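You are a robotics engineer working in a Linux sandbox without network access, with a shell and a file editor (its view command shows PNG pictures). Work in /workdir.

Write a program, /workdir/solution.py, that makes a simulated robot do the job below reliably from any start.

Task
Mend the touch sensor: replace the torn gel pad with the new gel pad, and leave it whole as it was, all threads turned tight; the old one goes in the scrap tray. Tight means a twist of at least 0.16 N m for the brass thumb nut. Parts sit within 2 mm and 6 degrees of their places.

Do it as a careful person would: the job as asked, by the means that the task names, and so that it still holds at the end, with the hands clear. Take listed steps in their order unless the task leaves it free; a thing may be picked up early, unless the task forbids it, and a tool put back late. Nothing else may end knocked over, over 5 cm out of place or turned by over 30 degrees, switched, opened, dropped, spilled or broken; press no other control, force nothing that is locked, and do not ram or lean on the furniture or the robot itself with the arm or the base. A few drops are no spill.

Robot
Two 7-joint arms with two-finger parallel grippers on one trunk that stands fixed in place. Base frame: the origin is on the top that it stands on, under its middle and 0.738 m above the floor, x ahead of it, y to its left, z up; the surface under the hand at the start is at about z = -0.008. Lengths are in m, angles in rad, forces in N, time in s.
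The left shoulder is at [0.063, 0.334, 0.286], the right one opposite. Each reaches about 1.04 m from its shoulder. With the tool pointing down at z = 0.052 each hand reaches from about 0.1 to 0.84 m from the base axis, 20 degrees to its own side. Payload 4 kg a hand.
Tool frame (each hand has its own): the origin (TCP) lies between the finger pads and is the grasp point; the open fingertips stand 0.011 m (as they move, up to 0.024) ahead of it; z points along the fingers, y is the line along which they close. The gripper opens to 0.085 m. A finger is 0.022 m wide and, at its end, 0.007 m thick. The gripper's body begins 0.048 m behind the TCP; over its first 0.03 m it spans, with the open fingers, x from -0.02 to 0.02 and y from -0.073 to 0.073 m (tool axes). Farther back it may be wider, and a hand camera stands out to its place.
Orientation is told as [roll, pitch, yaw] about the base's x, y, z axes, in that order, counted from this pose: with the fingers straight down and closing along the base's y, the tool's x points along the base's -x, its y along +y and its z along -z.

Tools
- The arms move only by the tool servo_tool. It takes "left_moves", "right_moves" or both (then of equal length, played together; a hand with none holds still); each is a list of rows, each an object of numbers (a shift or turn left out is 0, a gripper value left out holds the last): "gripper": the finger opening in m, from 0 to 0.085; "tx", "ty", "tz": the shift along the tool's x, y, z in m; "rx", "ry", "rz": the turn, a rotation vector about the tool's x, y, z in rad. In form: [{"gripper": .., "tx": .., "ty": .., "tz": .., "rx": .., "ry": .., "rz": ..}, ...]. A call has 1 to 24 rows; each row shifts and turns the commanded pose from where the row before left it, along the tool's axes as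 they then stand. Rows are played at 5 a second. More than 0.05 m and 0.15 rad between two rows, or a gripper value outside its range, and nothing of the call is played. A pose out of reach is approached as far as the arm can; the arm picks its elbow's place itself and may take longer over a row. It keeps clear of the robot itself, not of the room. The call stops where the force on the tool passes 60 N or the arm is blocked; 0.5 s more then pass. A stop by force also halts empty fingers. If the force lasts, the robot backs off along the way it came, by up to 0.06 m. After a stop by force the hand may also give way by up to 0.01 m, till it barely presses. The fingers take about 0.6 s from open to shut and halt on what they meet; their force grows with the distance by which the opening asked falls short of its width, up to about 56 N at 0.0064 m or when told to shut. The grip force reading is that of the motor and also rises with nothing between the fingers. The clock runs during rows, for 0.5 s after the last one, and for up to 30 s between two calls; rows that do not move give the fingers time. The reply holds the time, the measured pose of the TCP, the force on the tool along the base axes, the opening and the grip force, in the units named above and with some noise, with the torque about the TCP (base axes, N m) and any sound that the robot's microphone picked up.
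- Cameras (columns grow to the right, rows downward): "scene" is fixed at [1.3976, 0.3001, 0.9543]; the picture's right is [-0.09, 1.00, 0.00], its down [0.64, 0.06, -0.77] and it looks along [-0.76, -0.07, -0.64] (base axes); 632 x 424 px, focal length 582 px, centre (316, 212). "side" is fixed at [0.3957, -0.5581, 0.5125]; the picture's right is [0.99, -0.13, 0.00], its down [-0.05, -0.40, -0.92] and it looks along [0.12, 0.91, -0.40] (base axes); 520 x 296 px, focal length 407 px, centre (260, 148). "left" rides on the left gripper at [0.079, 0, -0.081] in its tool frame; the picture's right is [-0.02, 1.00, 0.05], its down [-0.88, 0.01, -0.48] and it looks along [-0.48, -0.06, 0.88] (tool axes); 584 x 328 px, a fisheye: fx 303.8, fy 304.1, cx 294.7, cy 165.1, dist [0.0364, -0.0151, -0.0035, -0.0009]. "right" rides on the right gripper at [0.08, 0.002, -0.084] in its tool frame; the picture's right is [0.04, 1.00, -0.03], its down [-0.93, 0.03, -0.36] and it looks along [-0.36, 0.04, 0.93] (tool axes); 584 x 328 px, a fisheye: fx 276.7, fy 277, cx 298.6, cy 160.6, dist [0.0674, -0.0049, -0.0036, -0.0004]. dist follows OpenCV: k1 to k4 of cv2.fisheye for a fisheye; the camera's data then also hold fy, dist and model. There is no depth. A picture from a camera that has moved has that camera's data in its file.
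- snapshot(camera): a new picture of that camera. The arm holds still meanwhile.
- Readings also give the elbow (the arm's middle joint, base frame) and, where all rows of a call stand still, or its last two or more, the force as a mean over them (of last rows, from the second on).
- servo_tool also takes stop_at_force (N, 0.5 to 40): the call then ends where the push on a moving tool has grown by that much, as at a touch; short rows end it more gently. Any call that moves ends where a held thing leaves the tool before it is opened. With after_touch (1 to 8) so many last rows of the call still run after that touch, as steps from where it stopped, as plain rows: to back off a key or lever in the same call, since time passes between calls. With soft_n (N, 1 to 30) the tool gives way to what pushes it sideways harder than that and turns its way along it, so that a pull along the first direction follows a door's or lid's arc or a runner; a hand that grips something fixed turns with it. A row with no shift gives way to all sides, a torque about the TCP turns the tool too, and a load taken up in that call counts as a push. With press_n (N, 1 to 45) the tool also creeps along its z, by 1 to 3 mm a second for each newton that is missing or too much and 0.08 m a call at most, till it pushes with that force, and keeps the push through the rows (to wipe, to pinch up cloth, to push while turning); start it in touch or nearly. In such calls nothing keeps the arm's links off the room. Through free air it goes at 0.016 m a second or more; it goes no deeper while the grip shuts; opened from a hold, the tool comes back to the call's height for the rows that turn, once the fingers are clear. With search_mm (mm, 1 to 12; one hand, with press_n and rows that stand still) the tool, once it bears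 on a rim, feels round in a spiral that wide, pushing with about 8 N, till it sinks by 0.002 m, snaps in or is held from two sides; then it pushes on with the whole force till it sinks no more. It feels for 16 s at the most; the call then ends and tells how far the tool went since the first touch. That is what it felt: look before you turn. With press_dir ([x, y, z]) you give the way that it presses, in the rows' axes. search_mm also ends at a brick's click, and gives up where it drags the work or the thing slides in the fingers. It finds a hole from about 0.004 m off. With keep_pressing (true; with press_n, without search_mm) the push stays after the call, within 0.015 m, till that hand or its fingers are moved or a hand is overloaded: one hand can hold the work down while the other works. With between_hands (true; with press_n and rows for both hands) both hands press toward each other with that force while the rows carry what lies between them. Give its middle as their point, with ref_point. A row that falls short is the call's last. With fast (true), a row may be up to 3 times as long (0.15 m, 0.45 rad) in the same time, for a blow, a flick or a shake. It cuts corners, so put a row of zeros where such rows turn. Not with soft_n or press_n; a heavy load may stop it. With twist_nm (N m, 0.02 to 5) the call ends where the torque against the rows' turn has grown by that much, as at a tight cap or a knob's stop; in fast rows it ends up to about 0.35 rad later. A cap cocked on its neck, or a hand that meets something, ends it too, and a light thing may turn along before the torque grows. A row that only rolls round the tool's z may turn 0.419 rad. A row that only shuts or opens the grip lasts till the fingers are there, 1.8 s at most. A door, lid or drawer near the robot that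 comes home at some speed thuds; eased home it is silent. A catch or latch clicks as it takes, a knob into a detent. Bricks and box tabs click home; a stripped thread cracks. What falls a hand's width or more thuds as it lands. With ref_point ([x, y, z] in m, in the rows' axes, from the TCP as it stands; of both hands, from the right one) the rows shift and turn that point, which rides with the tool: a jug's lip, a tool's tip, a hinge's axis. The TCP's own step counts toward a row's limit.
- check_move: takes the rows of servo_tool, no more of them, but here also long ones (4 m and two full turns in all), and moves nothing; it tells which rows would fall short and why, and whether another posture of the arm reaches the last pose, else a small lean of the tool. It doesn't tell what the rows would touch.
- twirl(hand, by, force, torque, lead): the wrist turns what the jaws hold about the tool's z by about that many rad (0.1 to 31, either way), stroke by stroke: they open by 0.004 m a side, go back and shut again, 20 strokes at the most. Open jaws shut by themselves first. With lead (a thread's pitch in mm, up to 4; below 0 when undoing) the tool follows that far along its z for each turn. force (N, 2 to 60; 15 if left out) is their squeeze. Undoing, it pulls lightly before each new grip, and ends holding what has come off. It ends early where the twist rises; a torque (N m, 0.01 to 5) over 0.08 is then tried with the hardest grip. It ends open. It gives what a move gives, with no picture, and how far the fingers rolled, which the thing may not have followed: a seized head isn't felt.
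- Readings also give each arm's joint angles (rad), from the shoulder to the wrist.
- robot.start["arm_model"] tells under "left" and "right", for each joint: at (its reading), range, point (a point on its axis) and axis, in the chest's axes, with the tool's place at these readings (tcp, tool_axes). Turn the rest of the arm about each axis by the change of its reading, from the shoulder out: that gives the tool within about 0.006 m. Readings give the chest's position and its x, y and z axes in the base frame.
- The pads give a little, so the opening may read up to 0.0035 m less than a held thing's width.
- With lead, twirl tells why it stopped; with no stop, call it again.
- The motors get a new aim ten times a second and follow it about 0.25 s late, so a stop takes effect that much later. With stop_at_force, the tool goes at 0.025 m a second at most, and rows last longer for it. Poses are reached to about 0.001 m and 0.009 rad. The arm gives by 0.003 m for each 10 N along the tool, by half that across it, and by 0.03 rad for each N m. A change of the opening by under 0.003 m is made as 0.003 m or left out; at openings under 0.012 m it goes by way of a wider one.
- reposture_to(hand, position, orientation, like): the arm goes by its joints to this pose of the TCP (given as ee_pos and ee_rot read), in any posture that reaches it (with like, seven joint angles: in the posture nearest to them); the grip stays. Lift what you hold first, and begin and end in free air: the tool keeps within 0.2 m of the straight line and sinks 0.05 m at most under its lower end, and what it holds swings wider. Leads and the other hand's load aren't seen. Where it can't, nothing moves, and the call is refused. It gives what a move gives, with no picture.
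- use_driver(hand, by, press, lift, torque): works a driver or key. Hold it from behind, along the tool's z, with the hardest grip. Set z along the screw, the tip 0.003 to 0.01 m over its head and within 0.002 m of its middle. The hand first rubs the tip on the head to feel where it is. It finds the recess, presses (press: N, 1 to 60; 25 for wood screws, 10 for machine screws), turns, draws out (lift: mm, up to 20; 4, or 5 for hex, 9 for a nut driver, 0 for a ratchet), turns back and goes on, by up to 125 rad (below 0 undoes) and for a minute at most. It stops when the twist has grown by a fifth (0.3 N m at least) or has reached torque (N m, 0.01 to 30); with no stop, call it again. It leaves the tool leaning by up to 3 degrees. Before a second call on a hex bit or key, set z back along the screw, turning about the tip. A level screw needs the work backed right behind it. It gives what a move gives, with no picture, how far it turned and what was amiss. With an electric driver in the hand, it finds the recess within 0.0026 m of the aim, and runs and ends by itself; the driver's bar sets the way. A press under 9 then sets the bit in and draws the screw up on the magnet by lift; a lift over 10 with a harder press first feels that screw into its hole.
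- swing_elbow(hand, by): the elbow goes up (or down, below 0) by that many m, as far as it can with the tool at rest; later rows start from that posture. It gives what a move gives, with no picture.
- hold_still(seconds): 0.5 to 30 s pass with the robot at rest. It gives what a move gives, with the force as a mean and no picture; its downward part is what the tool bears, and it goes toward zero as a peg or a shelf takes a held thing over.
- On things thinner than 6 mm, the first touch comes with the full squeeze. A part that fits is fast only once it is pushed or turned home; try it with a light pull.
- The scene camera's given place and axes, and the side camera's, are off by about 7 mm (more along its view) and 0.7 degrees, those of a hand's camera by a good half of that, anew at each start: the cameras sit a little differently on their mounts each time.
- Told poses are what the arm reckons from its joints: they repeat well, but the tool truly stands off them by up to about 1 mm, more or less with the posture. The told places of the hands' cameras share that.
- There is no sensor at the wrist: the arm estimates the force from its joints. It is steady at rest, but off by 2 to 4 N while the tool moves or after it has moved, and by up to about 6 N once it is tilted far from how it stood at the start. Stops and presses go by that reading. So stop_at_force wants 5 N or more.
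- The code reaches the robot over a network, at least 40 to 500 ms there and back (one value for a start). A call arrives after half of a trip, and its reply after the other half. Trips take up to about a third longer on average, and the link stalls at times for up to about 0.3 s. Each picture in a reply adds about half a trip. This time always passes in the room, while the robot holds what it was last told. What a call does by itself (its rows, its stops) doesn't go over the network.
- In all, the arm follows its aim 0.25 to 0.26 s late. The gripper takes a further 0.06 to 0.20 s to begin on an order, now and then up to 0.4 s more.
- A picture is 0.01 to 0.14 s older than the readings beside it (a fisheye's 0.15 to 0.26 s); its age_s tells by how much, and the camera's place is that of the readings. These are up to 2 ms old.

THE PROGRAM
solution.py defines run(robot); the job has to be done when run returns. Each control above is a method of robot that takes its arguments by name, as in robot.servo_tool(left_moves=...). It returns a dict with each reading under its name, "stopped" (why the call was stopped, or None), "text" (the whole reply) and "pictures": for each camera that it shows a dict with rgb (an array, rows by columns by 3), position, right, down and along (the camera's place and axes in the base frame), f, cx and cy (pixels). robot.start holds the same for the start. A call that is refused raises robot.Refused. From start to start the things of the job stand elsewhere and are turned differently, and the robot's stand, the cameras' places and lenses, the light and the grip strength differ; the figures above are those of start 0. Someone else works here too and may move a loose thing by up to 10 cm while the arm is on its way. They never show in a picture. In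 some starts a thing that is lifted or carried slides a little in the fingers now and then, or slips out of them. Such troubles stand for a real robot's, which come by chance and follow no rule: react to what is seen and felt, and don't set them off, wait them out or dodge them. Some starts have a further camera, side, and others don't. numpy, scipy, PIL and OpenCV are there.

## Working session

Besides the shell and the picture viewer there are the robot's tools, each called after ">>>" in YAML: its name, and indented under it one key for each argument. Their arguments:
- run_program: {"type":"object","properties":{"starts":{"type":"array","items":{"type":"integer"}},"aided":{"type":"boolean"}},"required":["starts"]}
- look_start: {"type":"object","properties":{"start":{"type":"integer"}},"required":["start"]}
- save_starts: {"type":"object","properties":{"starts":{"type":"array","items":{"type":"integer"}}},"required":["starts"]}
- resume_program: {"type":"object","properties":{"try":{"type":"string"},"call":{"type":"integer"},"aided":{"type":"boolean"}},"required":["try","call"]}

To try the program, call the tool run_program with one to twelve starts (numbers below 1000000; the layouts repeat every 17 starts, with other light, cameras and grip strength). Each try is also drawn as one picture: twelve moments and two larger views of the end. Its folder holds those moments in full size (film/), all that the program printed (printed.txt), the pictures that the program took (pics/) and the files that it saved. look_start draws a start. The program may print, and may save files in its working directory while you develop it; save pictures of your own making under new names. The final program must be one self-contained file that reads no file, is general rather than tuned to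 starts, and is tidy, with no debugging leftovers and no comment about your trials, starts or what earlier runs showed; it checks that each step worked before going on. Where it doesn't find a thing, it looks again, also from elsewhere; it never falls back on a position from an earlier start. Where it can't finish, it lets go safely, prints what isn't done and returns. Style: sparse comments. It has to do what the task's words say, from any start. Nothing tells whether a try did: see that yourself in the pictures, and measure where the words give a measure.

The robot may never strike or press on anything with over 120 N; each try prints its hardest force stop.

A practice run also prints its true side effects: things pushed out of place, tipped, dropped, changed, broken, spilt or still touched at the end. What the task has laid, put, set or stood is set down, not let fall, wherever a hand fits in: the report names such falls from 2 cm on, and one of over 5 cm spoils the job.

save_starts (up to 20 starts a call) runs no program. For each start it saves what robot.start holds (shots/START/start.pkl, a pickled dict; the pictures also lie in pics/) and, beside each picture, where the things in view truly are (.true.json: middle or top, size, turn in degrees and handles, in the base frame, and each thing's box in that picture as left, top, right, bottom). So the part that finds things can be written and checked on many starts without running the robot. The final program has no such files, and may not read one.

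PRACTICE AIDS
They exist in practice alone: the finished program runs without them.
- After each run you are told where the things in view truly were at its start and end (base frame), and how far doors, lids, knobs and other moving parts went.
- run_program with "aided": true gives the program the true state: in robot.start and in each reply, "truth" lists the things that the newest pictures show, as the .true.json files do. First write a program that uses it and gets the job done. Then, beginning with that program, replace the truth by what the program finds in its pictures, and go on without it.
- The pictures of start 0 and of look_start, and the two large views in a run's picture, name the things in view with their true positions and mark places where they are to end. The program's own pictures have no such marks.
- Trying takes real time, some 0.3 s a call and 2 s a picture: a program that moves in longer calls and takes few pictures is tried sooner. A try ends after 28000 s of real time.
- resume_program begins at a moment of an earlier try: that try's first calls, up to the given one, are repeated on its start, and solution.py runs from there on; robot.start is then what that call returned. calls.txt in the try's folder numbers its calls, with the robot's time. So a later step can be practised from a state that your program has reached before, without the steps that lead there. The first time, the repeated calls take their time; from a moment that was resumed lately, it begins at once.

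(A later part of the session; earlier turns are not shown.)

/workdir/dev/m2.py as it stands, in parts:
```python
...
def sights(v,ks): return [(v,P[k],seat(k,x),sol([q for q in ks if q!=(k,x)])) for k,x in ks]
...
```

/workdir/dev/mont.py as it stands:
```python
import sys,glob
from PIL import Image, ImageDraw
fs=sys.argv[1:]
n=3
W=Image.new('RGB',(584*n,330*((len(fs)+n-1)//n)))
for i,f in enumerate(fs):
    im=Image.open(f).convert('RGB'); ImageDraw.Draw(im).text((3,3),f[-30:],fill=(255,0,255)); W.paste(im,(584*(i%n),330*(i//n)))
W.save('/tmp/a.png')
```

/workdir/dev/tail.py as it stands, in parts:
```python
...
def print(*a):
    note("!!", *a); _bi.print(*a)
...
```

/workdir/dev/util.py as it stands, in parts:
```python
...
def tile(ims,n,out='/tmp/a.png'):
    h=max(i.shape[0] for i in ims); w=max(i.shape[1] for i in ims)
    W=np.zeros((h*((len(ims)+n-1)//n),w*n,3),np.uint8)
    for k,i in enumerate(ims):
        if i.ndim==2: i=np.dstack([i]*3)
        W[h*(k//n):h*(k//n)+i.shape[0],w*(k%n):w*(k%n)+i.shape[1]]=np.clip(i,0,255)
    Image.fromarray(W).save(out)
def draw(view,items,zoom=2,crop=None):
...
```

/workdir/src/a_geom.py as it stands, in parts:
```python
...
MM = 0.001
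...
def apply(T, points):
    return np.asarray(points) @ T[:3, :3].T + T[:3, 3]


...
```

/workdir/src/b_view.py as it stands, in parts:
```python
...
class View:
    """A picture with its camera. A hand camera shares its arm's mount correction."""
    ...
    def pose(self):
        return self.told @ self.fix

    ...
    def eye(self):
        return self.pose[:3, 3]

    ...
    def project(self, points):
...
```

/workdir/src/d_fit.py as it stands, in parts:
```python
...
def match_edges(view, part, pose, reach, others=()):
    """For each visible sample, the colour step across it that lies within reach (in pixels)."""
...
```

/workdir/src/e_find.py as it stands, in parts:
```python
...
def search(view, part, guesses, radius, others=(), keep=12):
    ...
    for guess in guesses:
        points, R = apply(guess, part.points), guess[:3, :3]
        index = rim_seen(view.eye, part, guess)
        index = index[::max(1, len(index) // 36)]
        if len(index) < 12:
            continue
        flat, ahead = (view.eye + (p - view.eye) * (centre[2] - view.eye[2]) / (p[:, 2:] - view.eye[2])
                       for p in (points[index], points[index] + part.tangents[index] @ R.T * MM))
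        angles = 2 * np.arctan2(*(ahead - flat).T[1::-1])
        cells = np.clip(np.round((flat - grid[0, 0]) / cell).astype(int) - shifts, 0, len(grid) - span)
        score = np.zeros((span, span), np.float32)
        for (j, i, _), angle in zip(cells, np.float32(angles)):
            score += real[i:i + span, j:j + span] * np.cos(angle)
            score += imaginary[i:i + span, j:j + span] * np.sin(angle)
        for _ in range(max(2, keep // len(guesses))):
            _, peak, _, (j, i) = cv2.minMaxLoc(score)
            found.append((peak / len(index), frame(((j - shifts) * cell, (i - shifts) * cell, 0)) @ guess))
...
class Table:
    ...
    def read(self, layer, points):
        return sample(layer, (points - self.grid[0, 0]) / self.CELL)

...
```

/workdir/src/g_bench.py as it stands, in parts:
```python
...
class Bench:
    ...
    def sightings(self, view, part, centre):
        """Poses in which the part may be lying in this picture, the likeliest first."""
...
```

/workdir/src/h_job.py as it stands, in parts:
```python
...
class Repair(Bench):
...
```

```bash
            _, step, part = steps[0]
            step(part)
            steps.pop(0)
        print("The sensor is mended, and the torn pad is in the scrap tray.")
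    except (Lost, Trouble, robot.Refused) as reason:
        print(f"Stopped: {reason}.")
        print("Not done: " + ", ".join(f"{verb} the {part.name}" for verb, _, part in steps) + ".")
    try:
        if job.table:
            job.free_hand()
    except (Trouble, robot.Refused) as reason:
        print(f"The hand could not be drawn back: {reason}.")
E
python3 - <<'E'
p='/workdir/src/a_geom.py'; s=open(p).read()
s=s.replace('''    """A step that could not be done."""
''','''    """A step went wrong, and may be tried again."""


class Lost(Exception):
    """The job cannot go on."""
''')
open(p,'w').write(s)
p='/workdir/src/c_shapes.py'; s=open(p).read()
s=s.replace("        self.seat = None\n","        self.seat, self.strayed, self.tight = None, False, False\n")
open(p,'w').write(s)
p='/workdir/src/e_find.py'; s=open(p).read()
s=s.replace('''def shows_tear(view, pad):
    points = apply(pad.pose,''','''def shows_tear(view, pad, pose):
    points = apply(pose,''')
s=s.replace('''def plain(view):''','''def tray_solids(pose, size):
    x, y = size / 2
    walls = [b for s in (-1, 1) for b in (box(0.003, y, 0, 0.025, x=s * (x - 0.003)),
                                          box(x, 0.003, 0, 0.025, y=s * (y - 0.003)))]
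    return [(pose, b) for b in (box(x, y, -0.004, -0.001), *walls)]


def tray_shown(view, pose, size, others):
    points = apply(pose, lattice(box(*size / 2 - 0.01, 0, 0), 0.008))
    points = points[view.sees(points, others + grown(view.hand, 0.004))]
    note("   tray shown", len(points), coloured(colours_at(view, view.project(points)), "yellow").mean())
    return len(points) > 10 and coloured(colours_at(view, view.project(points)), "yellow").mean() > 0.85


def plain(view):''')
open(p,'w').write(s)
E
cat > dev/tail.py <<'E'


# ---- development harness
import time as _time, pickle as _pickle, traceback as _tb, builtins as _bi
np.set_printoptions(precision=4, suppress=True, linewidth=250)
_T0 = _time.time(); _LIMIT = 3300; _LOG = []; _REC = [None]
def note(*a):
    if len(a) == 1 and not isinstance(a[0], str):
        if not a[0]: return
        a = a[0]
    r = _REC[0]
    _LOG.append((f"[{r.n:3d} {r.t:6.1f}] " if r else "") + " ".join(("%.4f" % x if isinstance(x, float) else str(x)) for x in a).replace("\n", " | ").replace("np.float64", "").replace("array", ""))
def print(*a):
    note("!!", *a); _bi.print(*a)
def dump(job, views):
    g = job.table.grid; acc = np.zeros((*g.shape[:2], 3)); n = np.zeros(g.shape[:2])
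    for v in views:
        s = v.sees(g); acc += colours_at(v, v.project(g)) * s[..., None]; n += s
    im = acc / np.maximum(n, 1)[..., None]; im[job.table.mask, 2] += 80
    cv2.imwrite("table.png", np.uint8(np.clip(im, 0, 255))[::-1, :, ::-1])
class _Rec:
    def __init__(s, robot):
        s.r, s.n, s.t, s.calls = robot, 0, 0.0, []
        s.start, s.Refused = robot.start, robot.Refused
        s.keep("start", {}, robot.start)
    def keep(s, name, k, d):
        d = dict(d); d["pictures"] = {c: {**{a: b for a, b in p.items() if a != "rgb"}, "png": cv2.imencode(".png", np.asarray(p["rgb"], np.uint8))[1].tobytes()} for c, p in (d.get("pictures") or {}).items()}
        s.calls.append((name, k, d))
    def __getattr__(s, name):
        def call(**k):
            if _time.time() - _T0 > _LIMIT: raise RuntimeError("out of time")
            d = getattr(s.r, name)(**k); s.n += 1; s.t = d.get("t", s.t); s.keep(name, k, d)
            if "heard" in d.get("text", ""): note("   HEARD", d["text"].split("heard")[-1][:40])
            return d
        return call
_run = run
def run(robot):
    r = _REC[0] = _Rec(robot)
    try: _run(r)
    except Exception: print(_tb.format_exc()[-900:])
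    _bi.print("wall", round(_time.time() - _T0))
    open("log.txt", "w").write("\n".join(_LOG) + "\n"); _pickle.dump(r.calls, open("rec.pkl", "wb"))
E
cat > dev/build.py <<'E'
import glob,sys,re
s=''.join(open(f).read() for f in sorted(glob.glob('/workdir/src/*.py')))
if 'final' in sys.argv:
    s=''.join(l for l in s.splitlines(True) if not l.lstrip().startswith('note('))
else:
    s+=open('/workdir/dev/tail.py').read()
    for f in sys.argv[1:]: s+=open(f).read()
compile(s,'solution.py','exec')
open('/workdir/solution.py','w').write(s); print(len(s.splitlines()),'lines')
E
cat > dev/only_survey.py <<'E'
def _run(robot):
    job = Repair(robot); job.survey()
    for p in (job.hood, job.nuts[0]):
        s = job.ranked(job.free_spots(p), inv(p.pose) @ job.grasps(p)[0]); note("spots", p.name, [(round(c, 2), T[:2, 3]) for c, T in s[:3]])
    g = job.plan(job.new, [(0, raised(T, 0.1)) for _, T in job.seats(job.new)]); print("pad grasp", g is not None and (job.arm.twist(g), lean_of(g)))
_LIMIT = 700
E
python3 dev/build.py dev/only_survey.py; python3 -c "
import sys; sys.path.insert(0,'/workdir')
from solution import *
T=tool((1,2,3),0.7,0.4); print(lean_of(T),yaw_of(T))"; python3 -m pyflakes solution.py
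```

```text
1332 lines
0.39999999999999997 0.7
python3.13: No module named pyflakes
```

>>> run_program:
  starts: [0,2,11]
  aided: true

```text
start 0: the program ran to its end; ended at 117 s after 68 calls; force stops 0; side effects: none; picture: runs/008_start0/film.png
truly, at the start (base frame, m): new gel pad middle [0.598, 0.289, 0.004], turned -59.0 degrees; dust hood middle [0.498, 0.207, 0.074], turned 40.0 degrees; scrap tray top [0.275, 0.183, -0.004], turned 34.0 degrees; leaflet middle [0.444, 0.464, 0.121], turned 38.0 degrees; scrap tray middle [0.275, 0.183, 0.007], turned 34.0 degrees
truly, at the end (base frame, m): new gel pad middle [0.598, 0.289, 0.004], turned -59.0 degrees; dust hood middle [0.498, 0.207, 0.074], turned 40.0 degrees; scrap tray top [0.275, 0.183, -0.004], turned 34.0 degrees; scrap tray middle [0.275, 0.183, 0.007], turned 34.0 degrees
~~~^^^^^^^^^^^^^^^^^^^^^^^^^^^^^^^^^^^^^^^^
  File "solution.py", line 962, in find
    for view in itertools.chain(views, self.scan(centre, 0.3)):
                ~~~~~~~~~~~~~~~^^^^^^^^^^^^^^^^^^^^^^^^^^^^^^^
  File "solution.py", line 904, in scan
    yield from self.looks(point, 0.4, [0])
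  File "solution.py", line 793, in <genexpr>
    return filter(None, (self.look(point, distance, twist, lean) for twist in twists))
                         ~~~~~~~~~^^^^^^^^^^^^^^^^^^^^^^^^^^^^^^
  File "solution.py", line 788, in look
    self.go(pose, gap)
    ~~~~~~~^^^^^^^^^^^
  File "solution.py", line 778, in go
    self.arm.move(*self.route(goal, gap or self.arm.gap), gap=gap, rest=2)
    ~~~~~~~~~~~~~^^^^^^^^^^^^^^^^^^^^^^^^^^^^^^^^^^^^^^^^^^^^^^^^^^^^^^^^^
  File "solution.py", line 663, in move
    raise Trouble(self.stopped or "the arm fell short")
<run_path>.Trouble: the arm fell short

wall 98

start 2: the program ran to its end; ended at 106 s after 60 calls; force stops 0; side effects: none; picture: runs/008_start2/film.png
truly, at the start (base frame, m): new gel pad middle [0.054, 0.07, 0.01], turned -155.0 degrees; dust hood middle [0.162, -0.005, 0.079], turned 130.0 degrees; scrap tray top [0.271, -0.175, 0.001], turned 157.0 degrees; scrap tray middle [0.271, -0.175, 0.011], turned 157.0 degrees
truly, at the end (base frame, m): new gel pad middle [0.054, 0.07, 0.01], turned -155.0 degrees; dust hood middle [0.162, -0.005, 0.079], turned 130.0 degrees; scrap tray top [0.271, -0.175, 0.001], turned 157.0 degrees; scrap tray middle [0.271, -0.175, 0.011], turned 157.0 degrees; leaflet middle [-0.126, -0.12, 0.128], turned 126.0 degrees
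pad grasp (np.float64(-1.1339319663481473), np.float64(0.5233477925841205))
wall 89

start 11: the program ran to its end; ended at 178 s after 96 calls; force stops 0; side effects: none; picture: runs/008_start11/film.png
truly, at the start (base frame, m): new gel pad middle [0.274, -0.577, 0.01], turned 60.0 degrees; dust hood middle [0.336, -0.449, 0.076], turned -46.0 degrees; scrap tray top [0.196, -0.259, 0.002], turned -70.0 degrees; leaflet middle [0.546, -0.274, 0.124], turned -56.0 degrees; scrap tray middle [0.196, -0.259, 0.012], turned -70.0 degrees
truly, at the end (base frame, m): new gel pad middle [0.274, -0.577, 0.01], turned 60.0 degrees; dust hood middle [0.336, -0.449, 0.076], turned -46.0 degrees; scrap tray top [0.196, -0.259, 0.002], turned -70.0 degrees
Traceback (most recent call last):
  File "solution.py", line 1323, in run
    try: _run(r)
         ~~~~^^^
  File "solution.py", line 1328, in _run
    job = Repair(robot); job.survey()
                         ~~~~~~~~~~^^
  File "solution.py", line 890, in survey
    self.find(self.new, self.base.pose[:3, 3], views)
    ~~~~~~~~~^^^^^^^^^^^^^^^^^^^^^^^^^^^^^^^^^^^^^^^^
  File "solution.py", line 968, in find
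    raise Lost(f"the {part.name} was not found")
<run_path>.Lost: the new gel pad was not found

wall 144
```

```bash
cd /workdir; for s in 0 2 11; do echo == $s; cut -c1-300 runs/008_start$s/log.txt | head -32; done; python3 dev/mont.py $(ls runs/008_start0/pics/*.png | grep -v 000_ | head -12) runs/008_start2/table.png $(ls runs/008_start2/pics/*.png | grep -v 000_ | sed -n '8,9p')
```

```text
== 0
[  2    8.6]    reposture right [0.761, -0.108, -0.005, 1.007, -0.019, 1.042, 0.017] 
[  4   17.8]    reposture left [-0.22, 0.157, 0.068, 1.323, -0.016, 1.459, 0.019] 
[ 13   31.1] sensor [ 0.4968  0.2099 -0.0051] 40.3260 1.0135 [0. 0. 0.] [0. 0. 0.] [1. 1.]
[ 13   31.1] sensor [0.4971 0.2073 0.0045] 40.4216 0.9940 [-0.0004 -0.0039 -0.0016] [-0.0044  0.0002 -0.0002] [0.99 1.   0.99 1.   0.99 0.99]
[ 13   31.1] tray [0.2754 0.1826 0.0085] 34.0217 [0.1596 0.1188]
[ 25   49.9] sensor [ 0.4977  0.2071 -0.0092] 40.0277 1.0126 [ 0.0003 -0.0048  0.0038] [-0.003   0.0001  0.0064] [0.98 1.   0.99 1.   1.   1.   1.   0.97 1.   1.   1.   0.87 1.   0.94]
[ 28   57.8]    touch at 1111.7000 [ 0.3321 -0.2817]
[ 29   59.3]    touch at 1111.7000 [ 0.4321 -0.2817]
[ 29   59.3] height error -0.0013
[ 29   59.3] sensor [ 0.4977  0.2071 -0.0105] 40.0523 1.0226 [ 0.0001 -0.0047  0.0018] [-0.0031  0.0008  0.0062] [0.98 0.99 0.99 1.   1.   0.99 1.   0.96 1.   1.   1.   0.86 0.99 0.96]
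[ 29   59.3] tray [ 0.2691  0.183  -0.0065] 33.6557 [0.1643 0.1223]
[ 29   59.3]    sightings [((0.52), ([ 0.4011,  0.3349, -0.0105])), ((0.46), ([ 0.4336,  0.3663, -0.0105]))]
[ 32   64.3]    confirm new gel pad [ 0.3974  0.3385 -0.027 ] [37.5619 13.6227] [0.69]
[ 35   70.2]    confirm new gel pad [ 0.3958  0.3393 -0.0298] [37.8336 17.085 ] [0.57 0.17]
[ 35   70.2]    sightings [((0.14), ([0.4247, 0.2784, 0.0882]))]
[ 35   70.2]    sightings []
[ 38   75.2]    sightings [((0.29), ([ 0.3189,  0.2861, -0.0105])), ((0.26), ([ 0.3276,  0.2852, -0.0105])), ((0.24), ([ 0.4856,  0.3849, -0.0105])), ((0.21), ([ 0.4867,  0.3763, -0.0105]))]
[ 41   80.0]    sightings [((0.44), ([ 0.4121,  0.3488, -0.0105])), ((0.37), ([ 0.4517,  0.3794, -0.0105])), ((0.36), ([ 0.2985,  0.3443, -0.0105])), ((0.34), ([ 0.4436,  0.3731, -0.0105]))]
[ 45   88.2]    sightings [((0.63), ([ 0.4027,  0.3355, -0.0105])), ((0.57), ([ 0.4418,  0.3726, -0.0105])), ((0.53), ([ 0.5701,  0.4695, -0.0105])), ((0.46), ([ 0.4049,  0.337 , -0.0105]))]
[ 48   92.1]    confirm new gel pad [ 0.4001  0.3418 -0.0296] [37.6273 13.7433] [0.43]
[ 51   94.7]    confirm new gel pad [ 0.4396  0.3775 -0.0068] [121.6903  31.7793] [0.51]
[ 54   98.5]    sightings [((0.14), ([0.4249, 0.2815, 0.0882]))]
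[ 57  102.1]    sightings [((0.33), ([ 0.5563,  0.2063, -0.0105])), ((0.26), ([ 0.5588,  0.2036, -0.0105])), ((0.25), ([ 0.6279,  0.4928, -0.0105])), ((0.22), ([ 0.544 ,  0.1987, -0.0105]))]
[ 60  105.6]    sightings [((0.73), ([0.5266, 0.2769, 0.0882])), ((0.73), ([0.5265, 0.2768, 0.0882])), ((0.58), ([ 0.5597,  0.4641, -0.0105])), ((0.53), ([ 0.5608,  0.4653, -0.0105]))]
[ 63  109.8]    confirm new gel pad [0.5266 0.2769 0.0882] [130.8439   0.    ] [0.]
[ 66  111.5]    confirm new gel pad [0.5265 0.2768 0.0882] [130.7806   0.    ] [0.]
[ 68  117.3]    miss [0.0013 0.0148 0.0054] [-0.0282 -0.0131  0.0309]  | right_grasp_force: 0.1 | right_joint angles: [0.759, -0.108, -0.007, 1.007, -0.019, 1.042, 0.017] | right_elbow: [0.031, -0.3651, 0.704] | left joints allow a turn about the tool's z of: [2.443, -0.698] | chest position: [0.0, 
[ 68  117.3] !! ~~~^^^^^^^^^^^^^^^^^^^^^^^^^^^^^^^^^^^^^^^^ |   File "solution.py", line 962, in find |     for view in itertools.chain(views, self.scan(centre, 0.3)): |                 ~~~~~~~~~~~~~~~^^^^^^^^^^^^^^^^^^^^^^^^^^^^^^^ |   File "solution.py", line 904, in scan |     yield from self.loo
== 2
[  2    9.2]    reposture right [0.237, -0.108, -0.098, 1.005, -0.049, 1.044, 0.028] 
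[  4   18.4]    reposture left [0.44, 0.157, -0.024, 1.325, 0.007, 1.457, -0.005] 
[ 14   33.7] sensor [ 0.168  -0.0065 -0.0037] 129.5854 0.9932 [0. 0. 0.] [0. 0. 0.] [0.99 0.99]
[ 14   33.7] sensor [ 0.1624 -0.0061 -0.0091] 129.3254 1.0111 [ 0.0039 -0.0028 -0.0024] [ 0.0024 -0.0009  0.005 ] [0.97 0.99 0.98 0.91 1.   0.99]
[ 14   33.7] tray [ 0.2712 -0.1787 -0.0051] 156.4345 [0.158  0.1081]
[ 26   51.8] sensor [ 0.1622 -0.0057 -0.0033] 130.1214 1.0050 [ 0.004  -0.0019 -0.0052] [ 0.0046  0.0007 -0.0087] [0.97 0.98 0.98 0.92 1.   1.   0.99 0.98 0.99 0.98 0.87 0.98 1.   0.99]
[ 29   59.6]    touch at 1117.2000 [0.1176 0.3249]
[ 30   61.2]    touch at 1117.2000 [0.1176 0.3249]
[ 30   61.2] height error -0.0009
[ 30   61.2] sensor [ 0.1622 -0.0057 -0.0043] 130.1619 1.0084 [ 0.004  -0.0023 -0.0054] [ 0.0036  0.0009 -0.0095] [0.97 0.98 0.98 0.92 1.   0.99 0.98 0.98 0.99 1.   0.86 0.99 1.   0.99]
[ 30   61.2] tray [ 0.273  -0.1761 -0.0003] 157.2807 [0.1573 0.1076]
[ 30   61.2]    sightings [((0.59), ([ 0.0556,  0.0781, -0.0043])), ((0.38), ([ 0.0649,  0.0756, -0.0043])), ((0.31), ([-0.1114,  0.0149, -0.0043])), ((0.28), ([ 0.0694,  0.0777, -0.0043]))]
[ 33   66.8]    confirm new gel pad [0.0545 0.0756 0.0082] [115.2913   7.7523] [0.57]
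[ 33   66.8]    sightings []
[ 33   66.8]    sightings []
[ 36   72.3]    sightings [((0.51), ([-0.0369, -0.1153, -0.0043])), ((0.39), ([-0.0354, -0.1133, -0.0043])), ((0.38), ([-0.0527, -0.0793, -0.0043]))]
[ 37   72.3]    check left hand would fall short: row 4, 5, 6, 7, 8 (row 4: the arm would meet the robot's body; short by 0.016 m and 0.087 rad; another posture of the arm  [-0.0012 -0.0978  0.1168]
[ 38   72.3]    check left hand would fall short: row 4, 5, 6, 7, 8, 9 (row 4: the arm would meet the robot's body; short by 0.009 m and 0.07 rad; another posture of the ar [ 0.0028 -0.1171  0.1168]
[ 39   72.3]    check left hand would fall short: row 4, 5, 6, 7, 8 (row 4: the arm would meet the robot's body; short by 0.019 m and 0.07 rad; another posture of the arm r [-0.014  -0.0828  0.1168]
[ 40   72.3]    check left hand would fall short: row 6, 7, 8 (row 6: the arm would meet the robot's body; short by 0.006 m and 0.035 rad; no clear posture reaches the last [ 0.0229 -0.0792  0.1004]
[ 43   79.4]    confirm new gel pad [-0.041  -0.1135 -0.0094] [36.1367 10.7723] [0.55]
[ 44   79.4]    check left hand would fall short: row 9, 10 (row 9: the arm would meet the robot's body; short by 0.016 m and 0.122 rad; no clear posture reaches the last p [-0.0284 -0.0764  0.1168]
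[ 45   79.4]    check left hand would fall short: row 7, 8, 9, 10 (row 7: the arm would meet the robot's body; short by 0.01 m and 0.105 rad; no clear posture reaches the l [-0.028  -0.046   0.1004]
[ 49   87.7]    confirm new gel pad [-0.0419 -0.1147 -0.0072] [35.1045 13.8911] [0.51 0.52]
[ 52   92.1] tray [ 0.2704 -0.1755 -0.0003] 157.4790 [0.159  0.1067]
[ 58  102.3] spots dust hood [((1.7), ([ 0.3272, -0.0057])), ((1.72), ([0.2672, 0.0693])), ((1.8), ([0.2972, 0.0243]))]
[ 58  102.3] spots first thumb nut [((0.55), ([ 0.1322, -0.1407])), ((0.58), ([ 0.1022, -0.1107])), ((0.59), ([ 0.1172, -0.1107]))]
[ 59  102.3]    risk 1.0000
[ 60  102.3] !! pad grasp ((-1.1339319663481473), (0.5233477925841205))
== 11
[  2    9.0]    reposture left [0.749, -0.11, -0.01, 1.009, -0.017, 1.04, 0.014] 
[  4   19.1]    reposture right [-0.389, 0.161, 0.021, 1.321, -0.009, 1.463, 0.009] 
[ 13   34.2] sensor [ 0.3404 -0.4506 -0.0029] 133.9163 0.9647 [0. 0. 0.] [0. 0. 0.] [0.96 0.73]
[ 13   34.2] sensor [ 0.3365 -0.4485 -0.0151] 133.8893 0.9712 [0.0001 0.0036 0.0054] [0.0049 0.0104 0.0028] [0.99 1.   1.   1.   1.   1.  ]
[ 13   34.2] tray [ 0.1925 -0.2562 -0.0111] 110.1466 [0.17   0.1137]
[ 25   55.0] sensor [ 0.3365 -0.4491 -0.0027] 133.6854 0.9587 [-0.0013  0.0058 -0.0013] [0.0073 0.0125 0.0064] [0.99 1.   0.99 1.   0.99 1.   0.85 0.94 0.97 0.99 0.98 0.94 0.99 0.99]
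[ 28   63.4]    touch at 1113.4000 [-0.4454 -0.3553]
[ 29   65.2]    touch at 1113.4000 [-0.3454 -0.3553]
[ 29   65.2] height error -0.0009
[ 29   65.2] sensor [ 0.3365 -0.4491 -0.0036] 133.7241 0.9621 [-0.0013  0.0053 -0.0016] [0.0063 0.0128 0.0058] [0.99 1.   0.99 1.   0.99 0.99 0.84 0.96 0.96 0.99 0.98 0.94 0.99 0.98]
[ 29   65.2] tray [ 0.1941 -0.2579  0.0004] 109.9974 [0.1682 0.1127]
[ 29   65.2]    sightings [((0.58), ([ 0.6194, -0.4552, -0.0036])), ((0.53), ([ 0.6288, -0.4724, -0.0036])), ((0.51), ([ 0.6291, -0.4719, -0.0036])), ((0.46), ([ 0.6559, -0.462 , -0.0036]))]
[ 32   69.4]    confirm new gel pad [ 0.6202 -0.4543 -0.0121] [106.2604   2.9687] [0.28]
[ 35   73.3]    confirm new gel pad [ 0.6312 -0.4733 -0.0056] [125.2714   3.8353] [0.12]
[ 35   73.3]    sightings []
[ 35   73.3]    sightings [((0.61), ([ 0.3171, -0.475 , -0.0036])), ((0.55), ([ 0.4052, -0.1911, -0.0036])), ((0.54), ([ 0.3968, -0.1891, -0.0036])), ((0.37), ([ 0.3345, -0.5153, -0.0036]))]
[ 38   78.6]    confirm new gel pad [ 0.3176 -0.473  -0.0028] [43.8474  9.5294] [0.67]
[ 41   83.7]    confirm new gel pad [ 0.4069 -0.1895 -0.0032] [15.6182  6.0364] [0.46]
[ 44   88.2]    sightings [((0.47), ([ 0.4993, -0.3076, -0.0036])), ((0.41), ([ 0.4967, -0.3002, -0.0036])), ((0.22), ([ 0.4857, -0.3009, -0.0036])), ((0.21), ([ 0.4877, -0.2984, -0.0036]))]
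[ 47   95.4]    sightings [((0.64), ([ 0.2804, -0.5764, -0.0036])), ((0.61), ([ 0.2704, -0.5757, -0.0036])), ((0.48), ([ 0.2809, -0.5767, -0.0036])), ((0.47), ([ 0.2974, -0.5916, -0.0036]))]
[ 50  102.6]    confirm new gel pad [ 0.2822 -0.5818  0.0152] [148.9383  10.7152] [0.52]
[ 53  108.1]    confirm new gel pad [ 0.2812 -0.5824  0.0158] [150.485    1.0427] [0.5  0.47]
[ 56  113.7]    confirm new gel pad [ 0.2645 -0.5844  0.0432] [150.2517   8.4064] [0.59]
[ 59  118.1]    sightings [((0.59), ([ 0.6328, -0.4528, -0.0036])), ((0.56), ([ 0.6705, -0.4618, -0.0036])), ((0.53), ([ 0.6666, -0.4427, -0.0036])), ((0.48), ([ 0.6732, -0.4616, -0.0036]))]
[ 62  124.4]    confirm new gel pad [ 0.6363 -0.4385 -0.0396] [125.5949  11.5194] [0.48]
[ 65  128.2]    confirm new gel pad [ 0.6686 -0.4618 -0.0231] [112.6147   7.6434] [0.16]
[ 68  134.3]    sightings []
[ 71  139.4]    sightings []
[ 74  143.7]    sightings [((0.61), ([ 0.4158, -0.1926, -0.0036])), ((0.52), ([ 0.4098, -0.1806, -0.0036])), ((0.35), ([ 0.4524, -0.2511, -0.0036])), ((0.25), ([ 0.4605, -0.2481, -0.0036]))]
[ 77  148.3]    confirm new gel pad [ 0.4179 -0.1899 -0.0259] [44.7769  2.891 ] [0.55]
[ 80  153.1]    sightings [((0.89), ([ 0.3069, -0.5925, -0.0036])), ((0.83), ([ 0.3062, -0.5896, -0.0036])), ((0.71), ([ 0.3062, -0.5904, -0.0036])), ((0.57), ([ 0.2784, -0.4268, -0.0036]))]
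[ 84  161.5]    confirm new gel pad [ 0.3055 -0.5958  0.0081] [59.1566  8.1289] [0.3]
```

View /tmp/a.png

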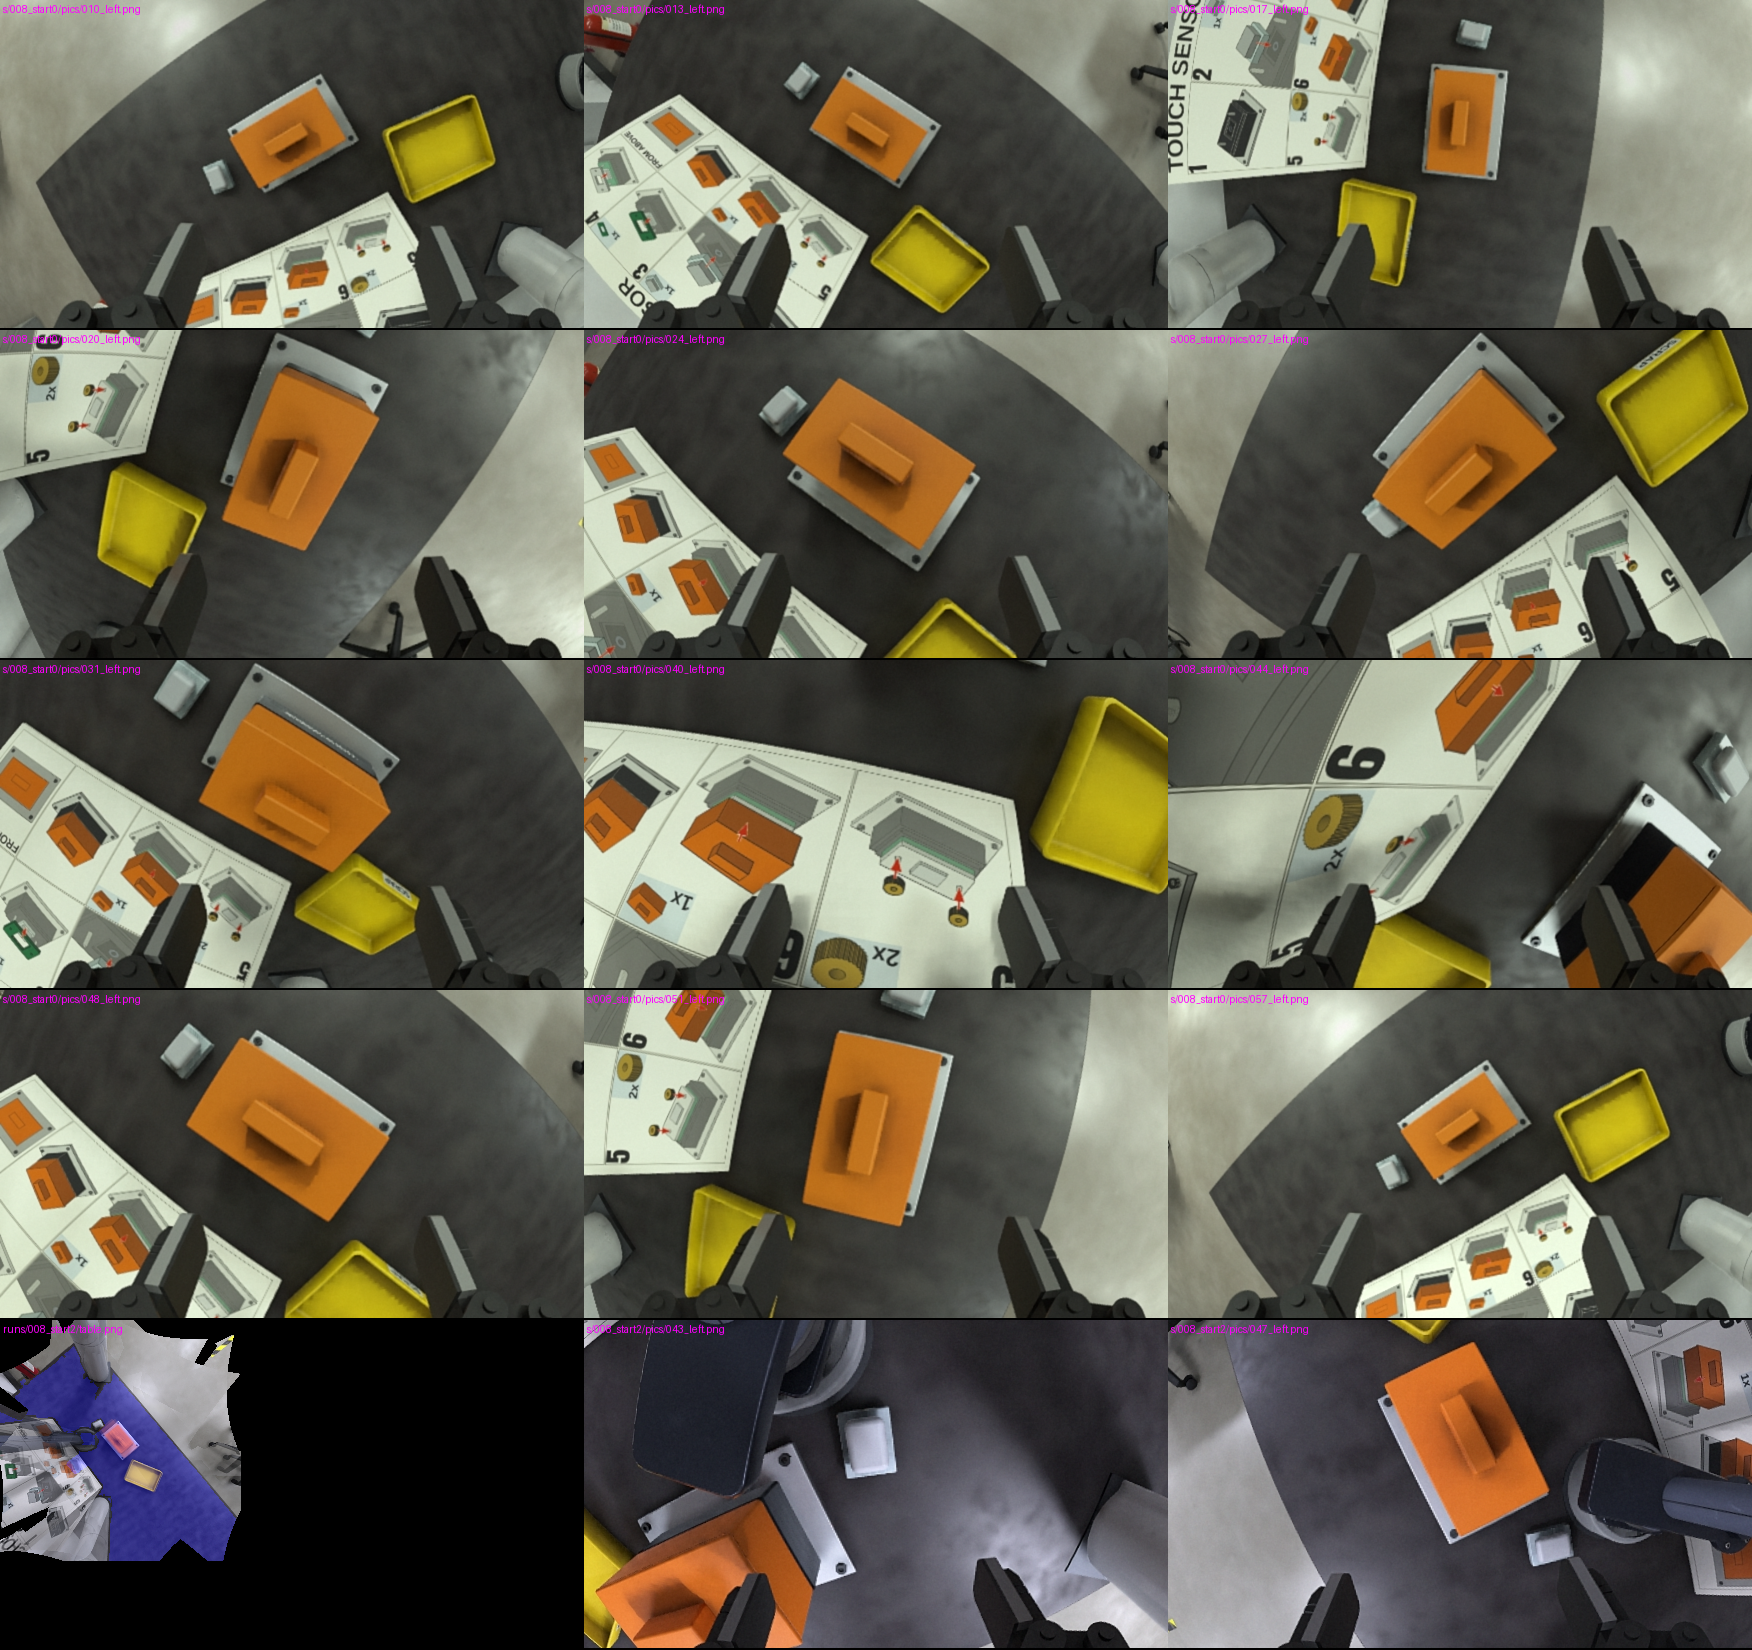

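```bash
cd /workdir/dev; cat >> util.py <<'E'

QUIET=[False]
def note(*a):
    if len(a)==1 and not isinstance(a[0],str):
        if not a[0]: return
        a=a[0]
    if not QUIET[0]: print(" ".join(("%.4f"%x if isinstance(x,float) else str(x)) for x in a).replace("np.float64","").replace("array","").replace("\n"," | "))
def dump(*a): pass
class End(Exception): pass
def unpack(d):
    d=dict(d); d['pictures']={c:{**p,'rgb':cv2.imdecode(np.frombuffer(p['png'],np.uint8),1)} for c,p in d['pictures'].items()}; return d
class Replay:
    class Refused(Exception): pass
    def __init__(s,run,stop=10**9):
        s.calls=pickle.load(open(f'/workdir/runs/{run}/rec.pkl','rb')); s.start=unpack(s.calls[0][2]); s.n=0; s.stop=stop
    def __getattr__(s,name):
        def call(**k):
            s.n+=1
            if s.n>=len(s.calls) or s.n>s.stop or s.calls[s.n][0]!=name: raise End(f'{s.n} {name}')
            return unpack(s.calls[s.n][2])
        return call
def recorded(run):
    """job (nothing done yet), {call: view}, truth"""
    r=Replay(run); job=Repair(r); views={}; T={}
    for n,(name,k,d) in enumerate(r.calls):
        for t in d.get('truth') or []:
            if 'centre' in t: T.setdefault(t['name'],t)
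        if name=='snapshot' and k['camera'] in('left','right'):
            job.arm=job.arms[k['camera']=='right']; v=views[n]=View(unpack(d)['pictures'][k['camera']],job.arm); v.tool=job.arm.pose; v.gap=job.arm.gap; v.truth=[t for t in d.get('truth') or [] if 'centre' in t]
        elif 'left_ee_pos' in d:
            for a in job.arms: a.read(d)
    return job,views,T
def replay(run,stop=10**9,quiet=True):
    """re-run the present program on a recording; gives the job"""
    jobs=[]; old=Repair.__init__
    def init(s,r): old(s,r); jobs.append(s)
    Repair.__init__=init; QUIET[0]=quiet
    try: globals()['run'](Replay(run,stop))
    except End as e: print('replay ended',e)
    Repair.__init__=old; QUIET[0]=False
    return jobs[0]
E
sed -i 's/angles = 2 \* np.arctan2(\*(ahead - flat).T\[1::-1\])$/angles = 2 * np.arctan2(*(ahead - flat).T[1::-1]) + np.pi/' ../src/e_find.py
cat > t2.py <<'E'
from util import *
ims=[]
for s in (0,2,11):
    job=replay(f'008_start{s}',30 if s==2 else 29)
    views=[x[0] for x in job.sights[::2]]
    print(s,job.base.scale,job.ground)
    for v in views[:3]: t=time.time(); job.sightings(v,job.new,job.base.pose[:3,3]); print(round(time.time()-t,1))
    for v,p,_,o in job.sights:
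        i,f,n,w=match_edges(v,p,p.pose,2,o); P=apply(p.pose,p.points[i]); px=v.project(P)
        out=v.project(P+p.normals[i]@p.pose[:3,:3].T*MM)-px; sg=np.sign((out*n).sum(1)); e=((f-px)*n).sum(1)*sg
        z=np.round(p.points[i,2]/p.scale/MM); print('   ',p.name,round(v.eye[2],2),[(int(k),round(float(np.median(e[(z==k)&(w>0)])),2)) for k in np.unique(z)],end='' if p is job.base else '\n')
    if s==0: ims=[draw(v,[(p,p.pose,o) for w,p,_,o in job.sights if w is v],3,620) for v in views[1:]]
tile(ims,3)
E
python3 t2.py
```

```text
replay ended 30 check_move
0 1.02260356928676 -0.010511416580105185
   sightings [((0.88), ([ 0.5985,  0.2901, -0.0105])), ((0.86), ([ 0.5985,  0.2901, -0.0105])), ((0.86), ([ 0.5985,  0.2901, -0.0105])), ((0.76), ([ 0.4696,  0.1402, -0.0105]))]
0.5
   sightings [((0.82), ([ 0.5989,  0.2907, -0.0105])), ((0.82), ([ 0.5989,  0.2907, -0.0105])), ((0.82), ([ 0.5989,  0.2907, -0.0105])), ((0.8), ([ 0.4706,  0.1407, -0.0105]))]
0.5
   sightings [((0.85), ([ 0.5996,  0.2909, -0.0105])), ((0.85), ([ 0.5996,  0.2909, -0.0105])), ((0.85), ([ 0.5996,  0.2909, -0.0105])), ((0.79), ([ 0.5673,  0.2155, -0.0105]))]
0.5
    base 0.44 [(8, 0.1), (11, -0.48)]    dust hood 0.44 [(49, -0.32)]
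    base 0.44 [(8, -0.07), (11, -0.55)]    dust hood 0.44 [(49, -0.18)]
    base 0.44 [(8, -0.02), (11, -0.27)]    dust hood 0.44 [(49, -0.4)]
    base 0.28 [(8, -0.01), (11, -0.12)]    dust hood 0.28 [(0, -0.61), (49, 0.18)]
    base 0.3 [(8, 0.1), (11, -0.29)]    dust hood 0.3 [(49, 0.24)]
    base 0.28 [(8, 0.28), (11, -0.15)]    dust hood 0.28 [(0, -0.41), (49, -0.47)]
    base 0.27 [(8, 0.07), (11, -0.03)]    dust hood 0.27 [(0, -0.52), (49, 0.1)]
replay ended 31 check_move
2 1.008378937653898 -0.004281678741874779
   sightings [((0.83), ([ 0.0533,  0.0703, -0.0043])), ((0.83), ([ 0.0533,  0.0703, -0.0043])), ((0.83), ([ 0.0533,  0.0703, -0.0043])), ((0.82), ([ 0.1473,  0.0631, -0.0043]))]
0.5
   sightings [((0.91), ([ 0.0532,  0.07  , -0.0043])), ((0.91), ([ 0.0532,  0.07  , -0.0043])), ((0.91), ([ 0.0532,  0.07  , -0.0043])), ((0.77), ([ 0.147 ,  0.0633, -0.0043]))]
0.5
   sightings [((0.94), ([ 0.0531,  0.0704, -0.0043])), ((0.94), ([ 0.0531,  0.0704, -0.0043])), ((0.94), ([ 0.0531,  0.0704, -0.0043])), ((0.87), ([ 0.1464,  0.0633, -0.0043]))]
0.5
    base 0.45 [(8, -0.06), (11, -0.21)]    dust hood 0.45 [(49, -0.14)]
    base 0.45 [(8, 0.0), (11, -0.33)]    dust hood 0.45 [(49, -0.14)]
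    base 0.45 [(8, -0.07), (11, -0.35)]    dust hood 0.45 [(49, -0.28)]
    base 0.29 [(8, -0.05), (11, -0.16)]    dust hood 0.29 [(0, -0.55), (49, 0.28)]
    base 0.3 [(8, 0.17), (11, 0.21)]    dust hood 0.3 [(49, 0.14)]
    base 0.29 [(8, 0.21), (11, 0.08)]    dust hood 0.29 [(0, -0.13), (49, -0.3)]
    base 0.28 [(8, -0.06), (11, -0.03)]    dust hood 0.28 [(0, -0.45), (49, -0.08)]
replay ended 30 check_move
11 0.9620551283816774 -0.0036101257375826144
   sightings [((0.89), ([ 0.2742, -0.5777, -0.0036])), ((0.89), ([ 0.2742, -0.5777, -0.0036])), ((0.89), ([ 0.2742, -0.5777, -0.0036])), ((0.78), ([ 0.2716, -0.4344, -0.0036]))]
0.5
   sightings [((0.91), ([ 0.2744, -0.578 , -0.0036])), ((0.91), ([ 0.2744, -0.578 , -0.0036])), ((0.91), ([ 0.2744, -0.578 , -0.0036])), ((0.86), ([ 0.4007, -0.4708, -0.0036]))]
0.5
   sightings [((0.86), ([ 0.2747, -0.578 , -0.0036])), ((0.86), ([ 0.2747, -0.578 , -0.0036])), ((0.86), ([ 0.2747, -0.578 , -0.0036])), ((0.84), ([ 0.364 , -0.5062, -0.0036]))]
0.5
    base 0.45 [(8, 0.23), (11, -0.29)]    dust hood 0.45 [(49, -0.28)]
    base 0.45 [(8, -0.02), (11, -0.3)]    dust hood 0.45 [(49, -0.06)]
    base 0.45 [(8, 0.02), (11, -0.34)]    dust hood 0.45 [(49, -0.07)]
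    base 0.27 [(8, 0.05), (11, 0.1)]    dust hood 0.27 [(0, -0.44), (49, -0.09)]
    base 0.28 [(8, 0.12), (11, 0.23)]    dust hood 0.28 [(49, -0.17)]
    base 0.27 [(8, 0.13), (11, -0.04)]    dust hood 0.27 [(0, -0.49), (49, 0.1)]
    base 0.26 [(8, -0.08), (11, -0.09)]    dust hood 0.26 [(0, -0.55), (49, -0.07)]
```

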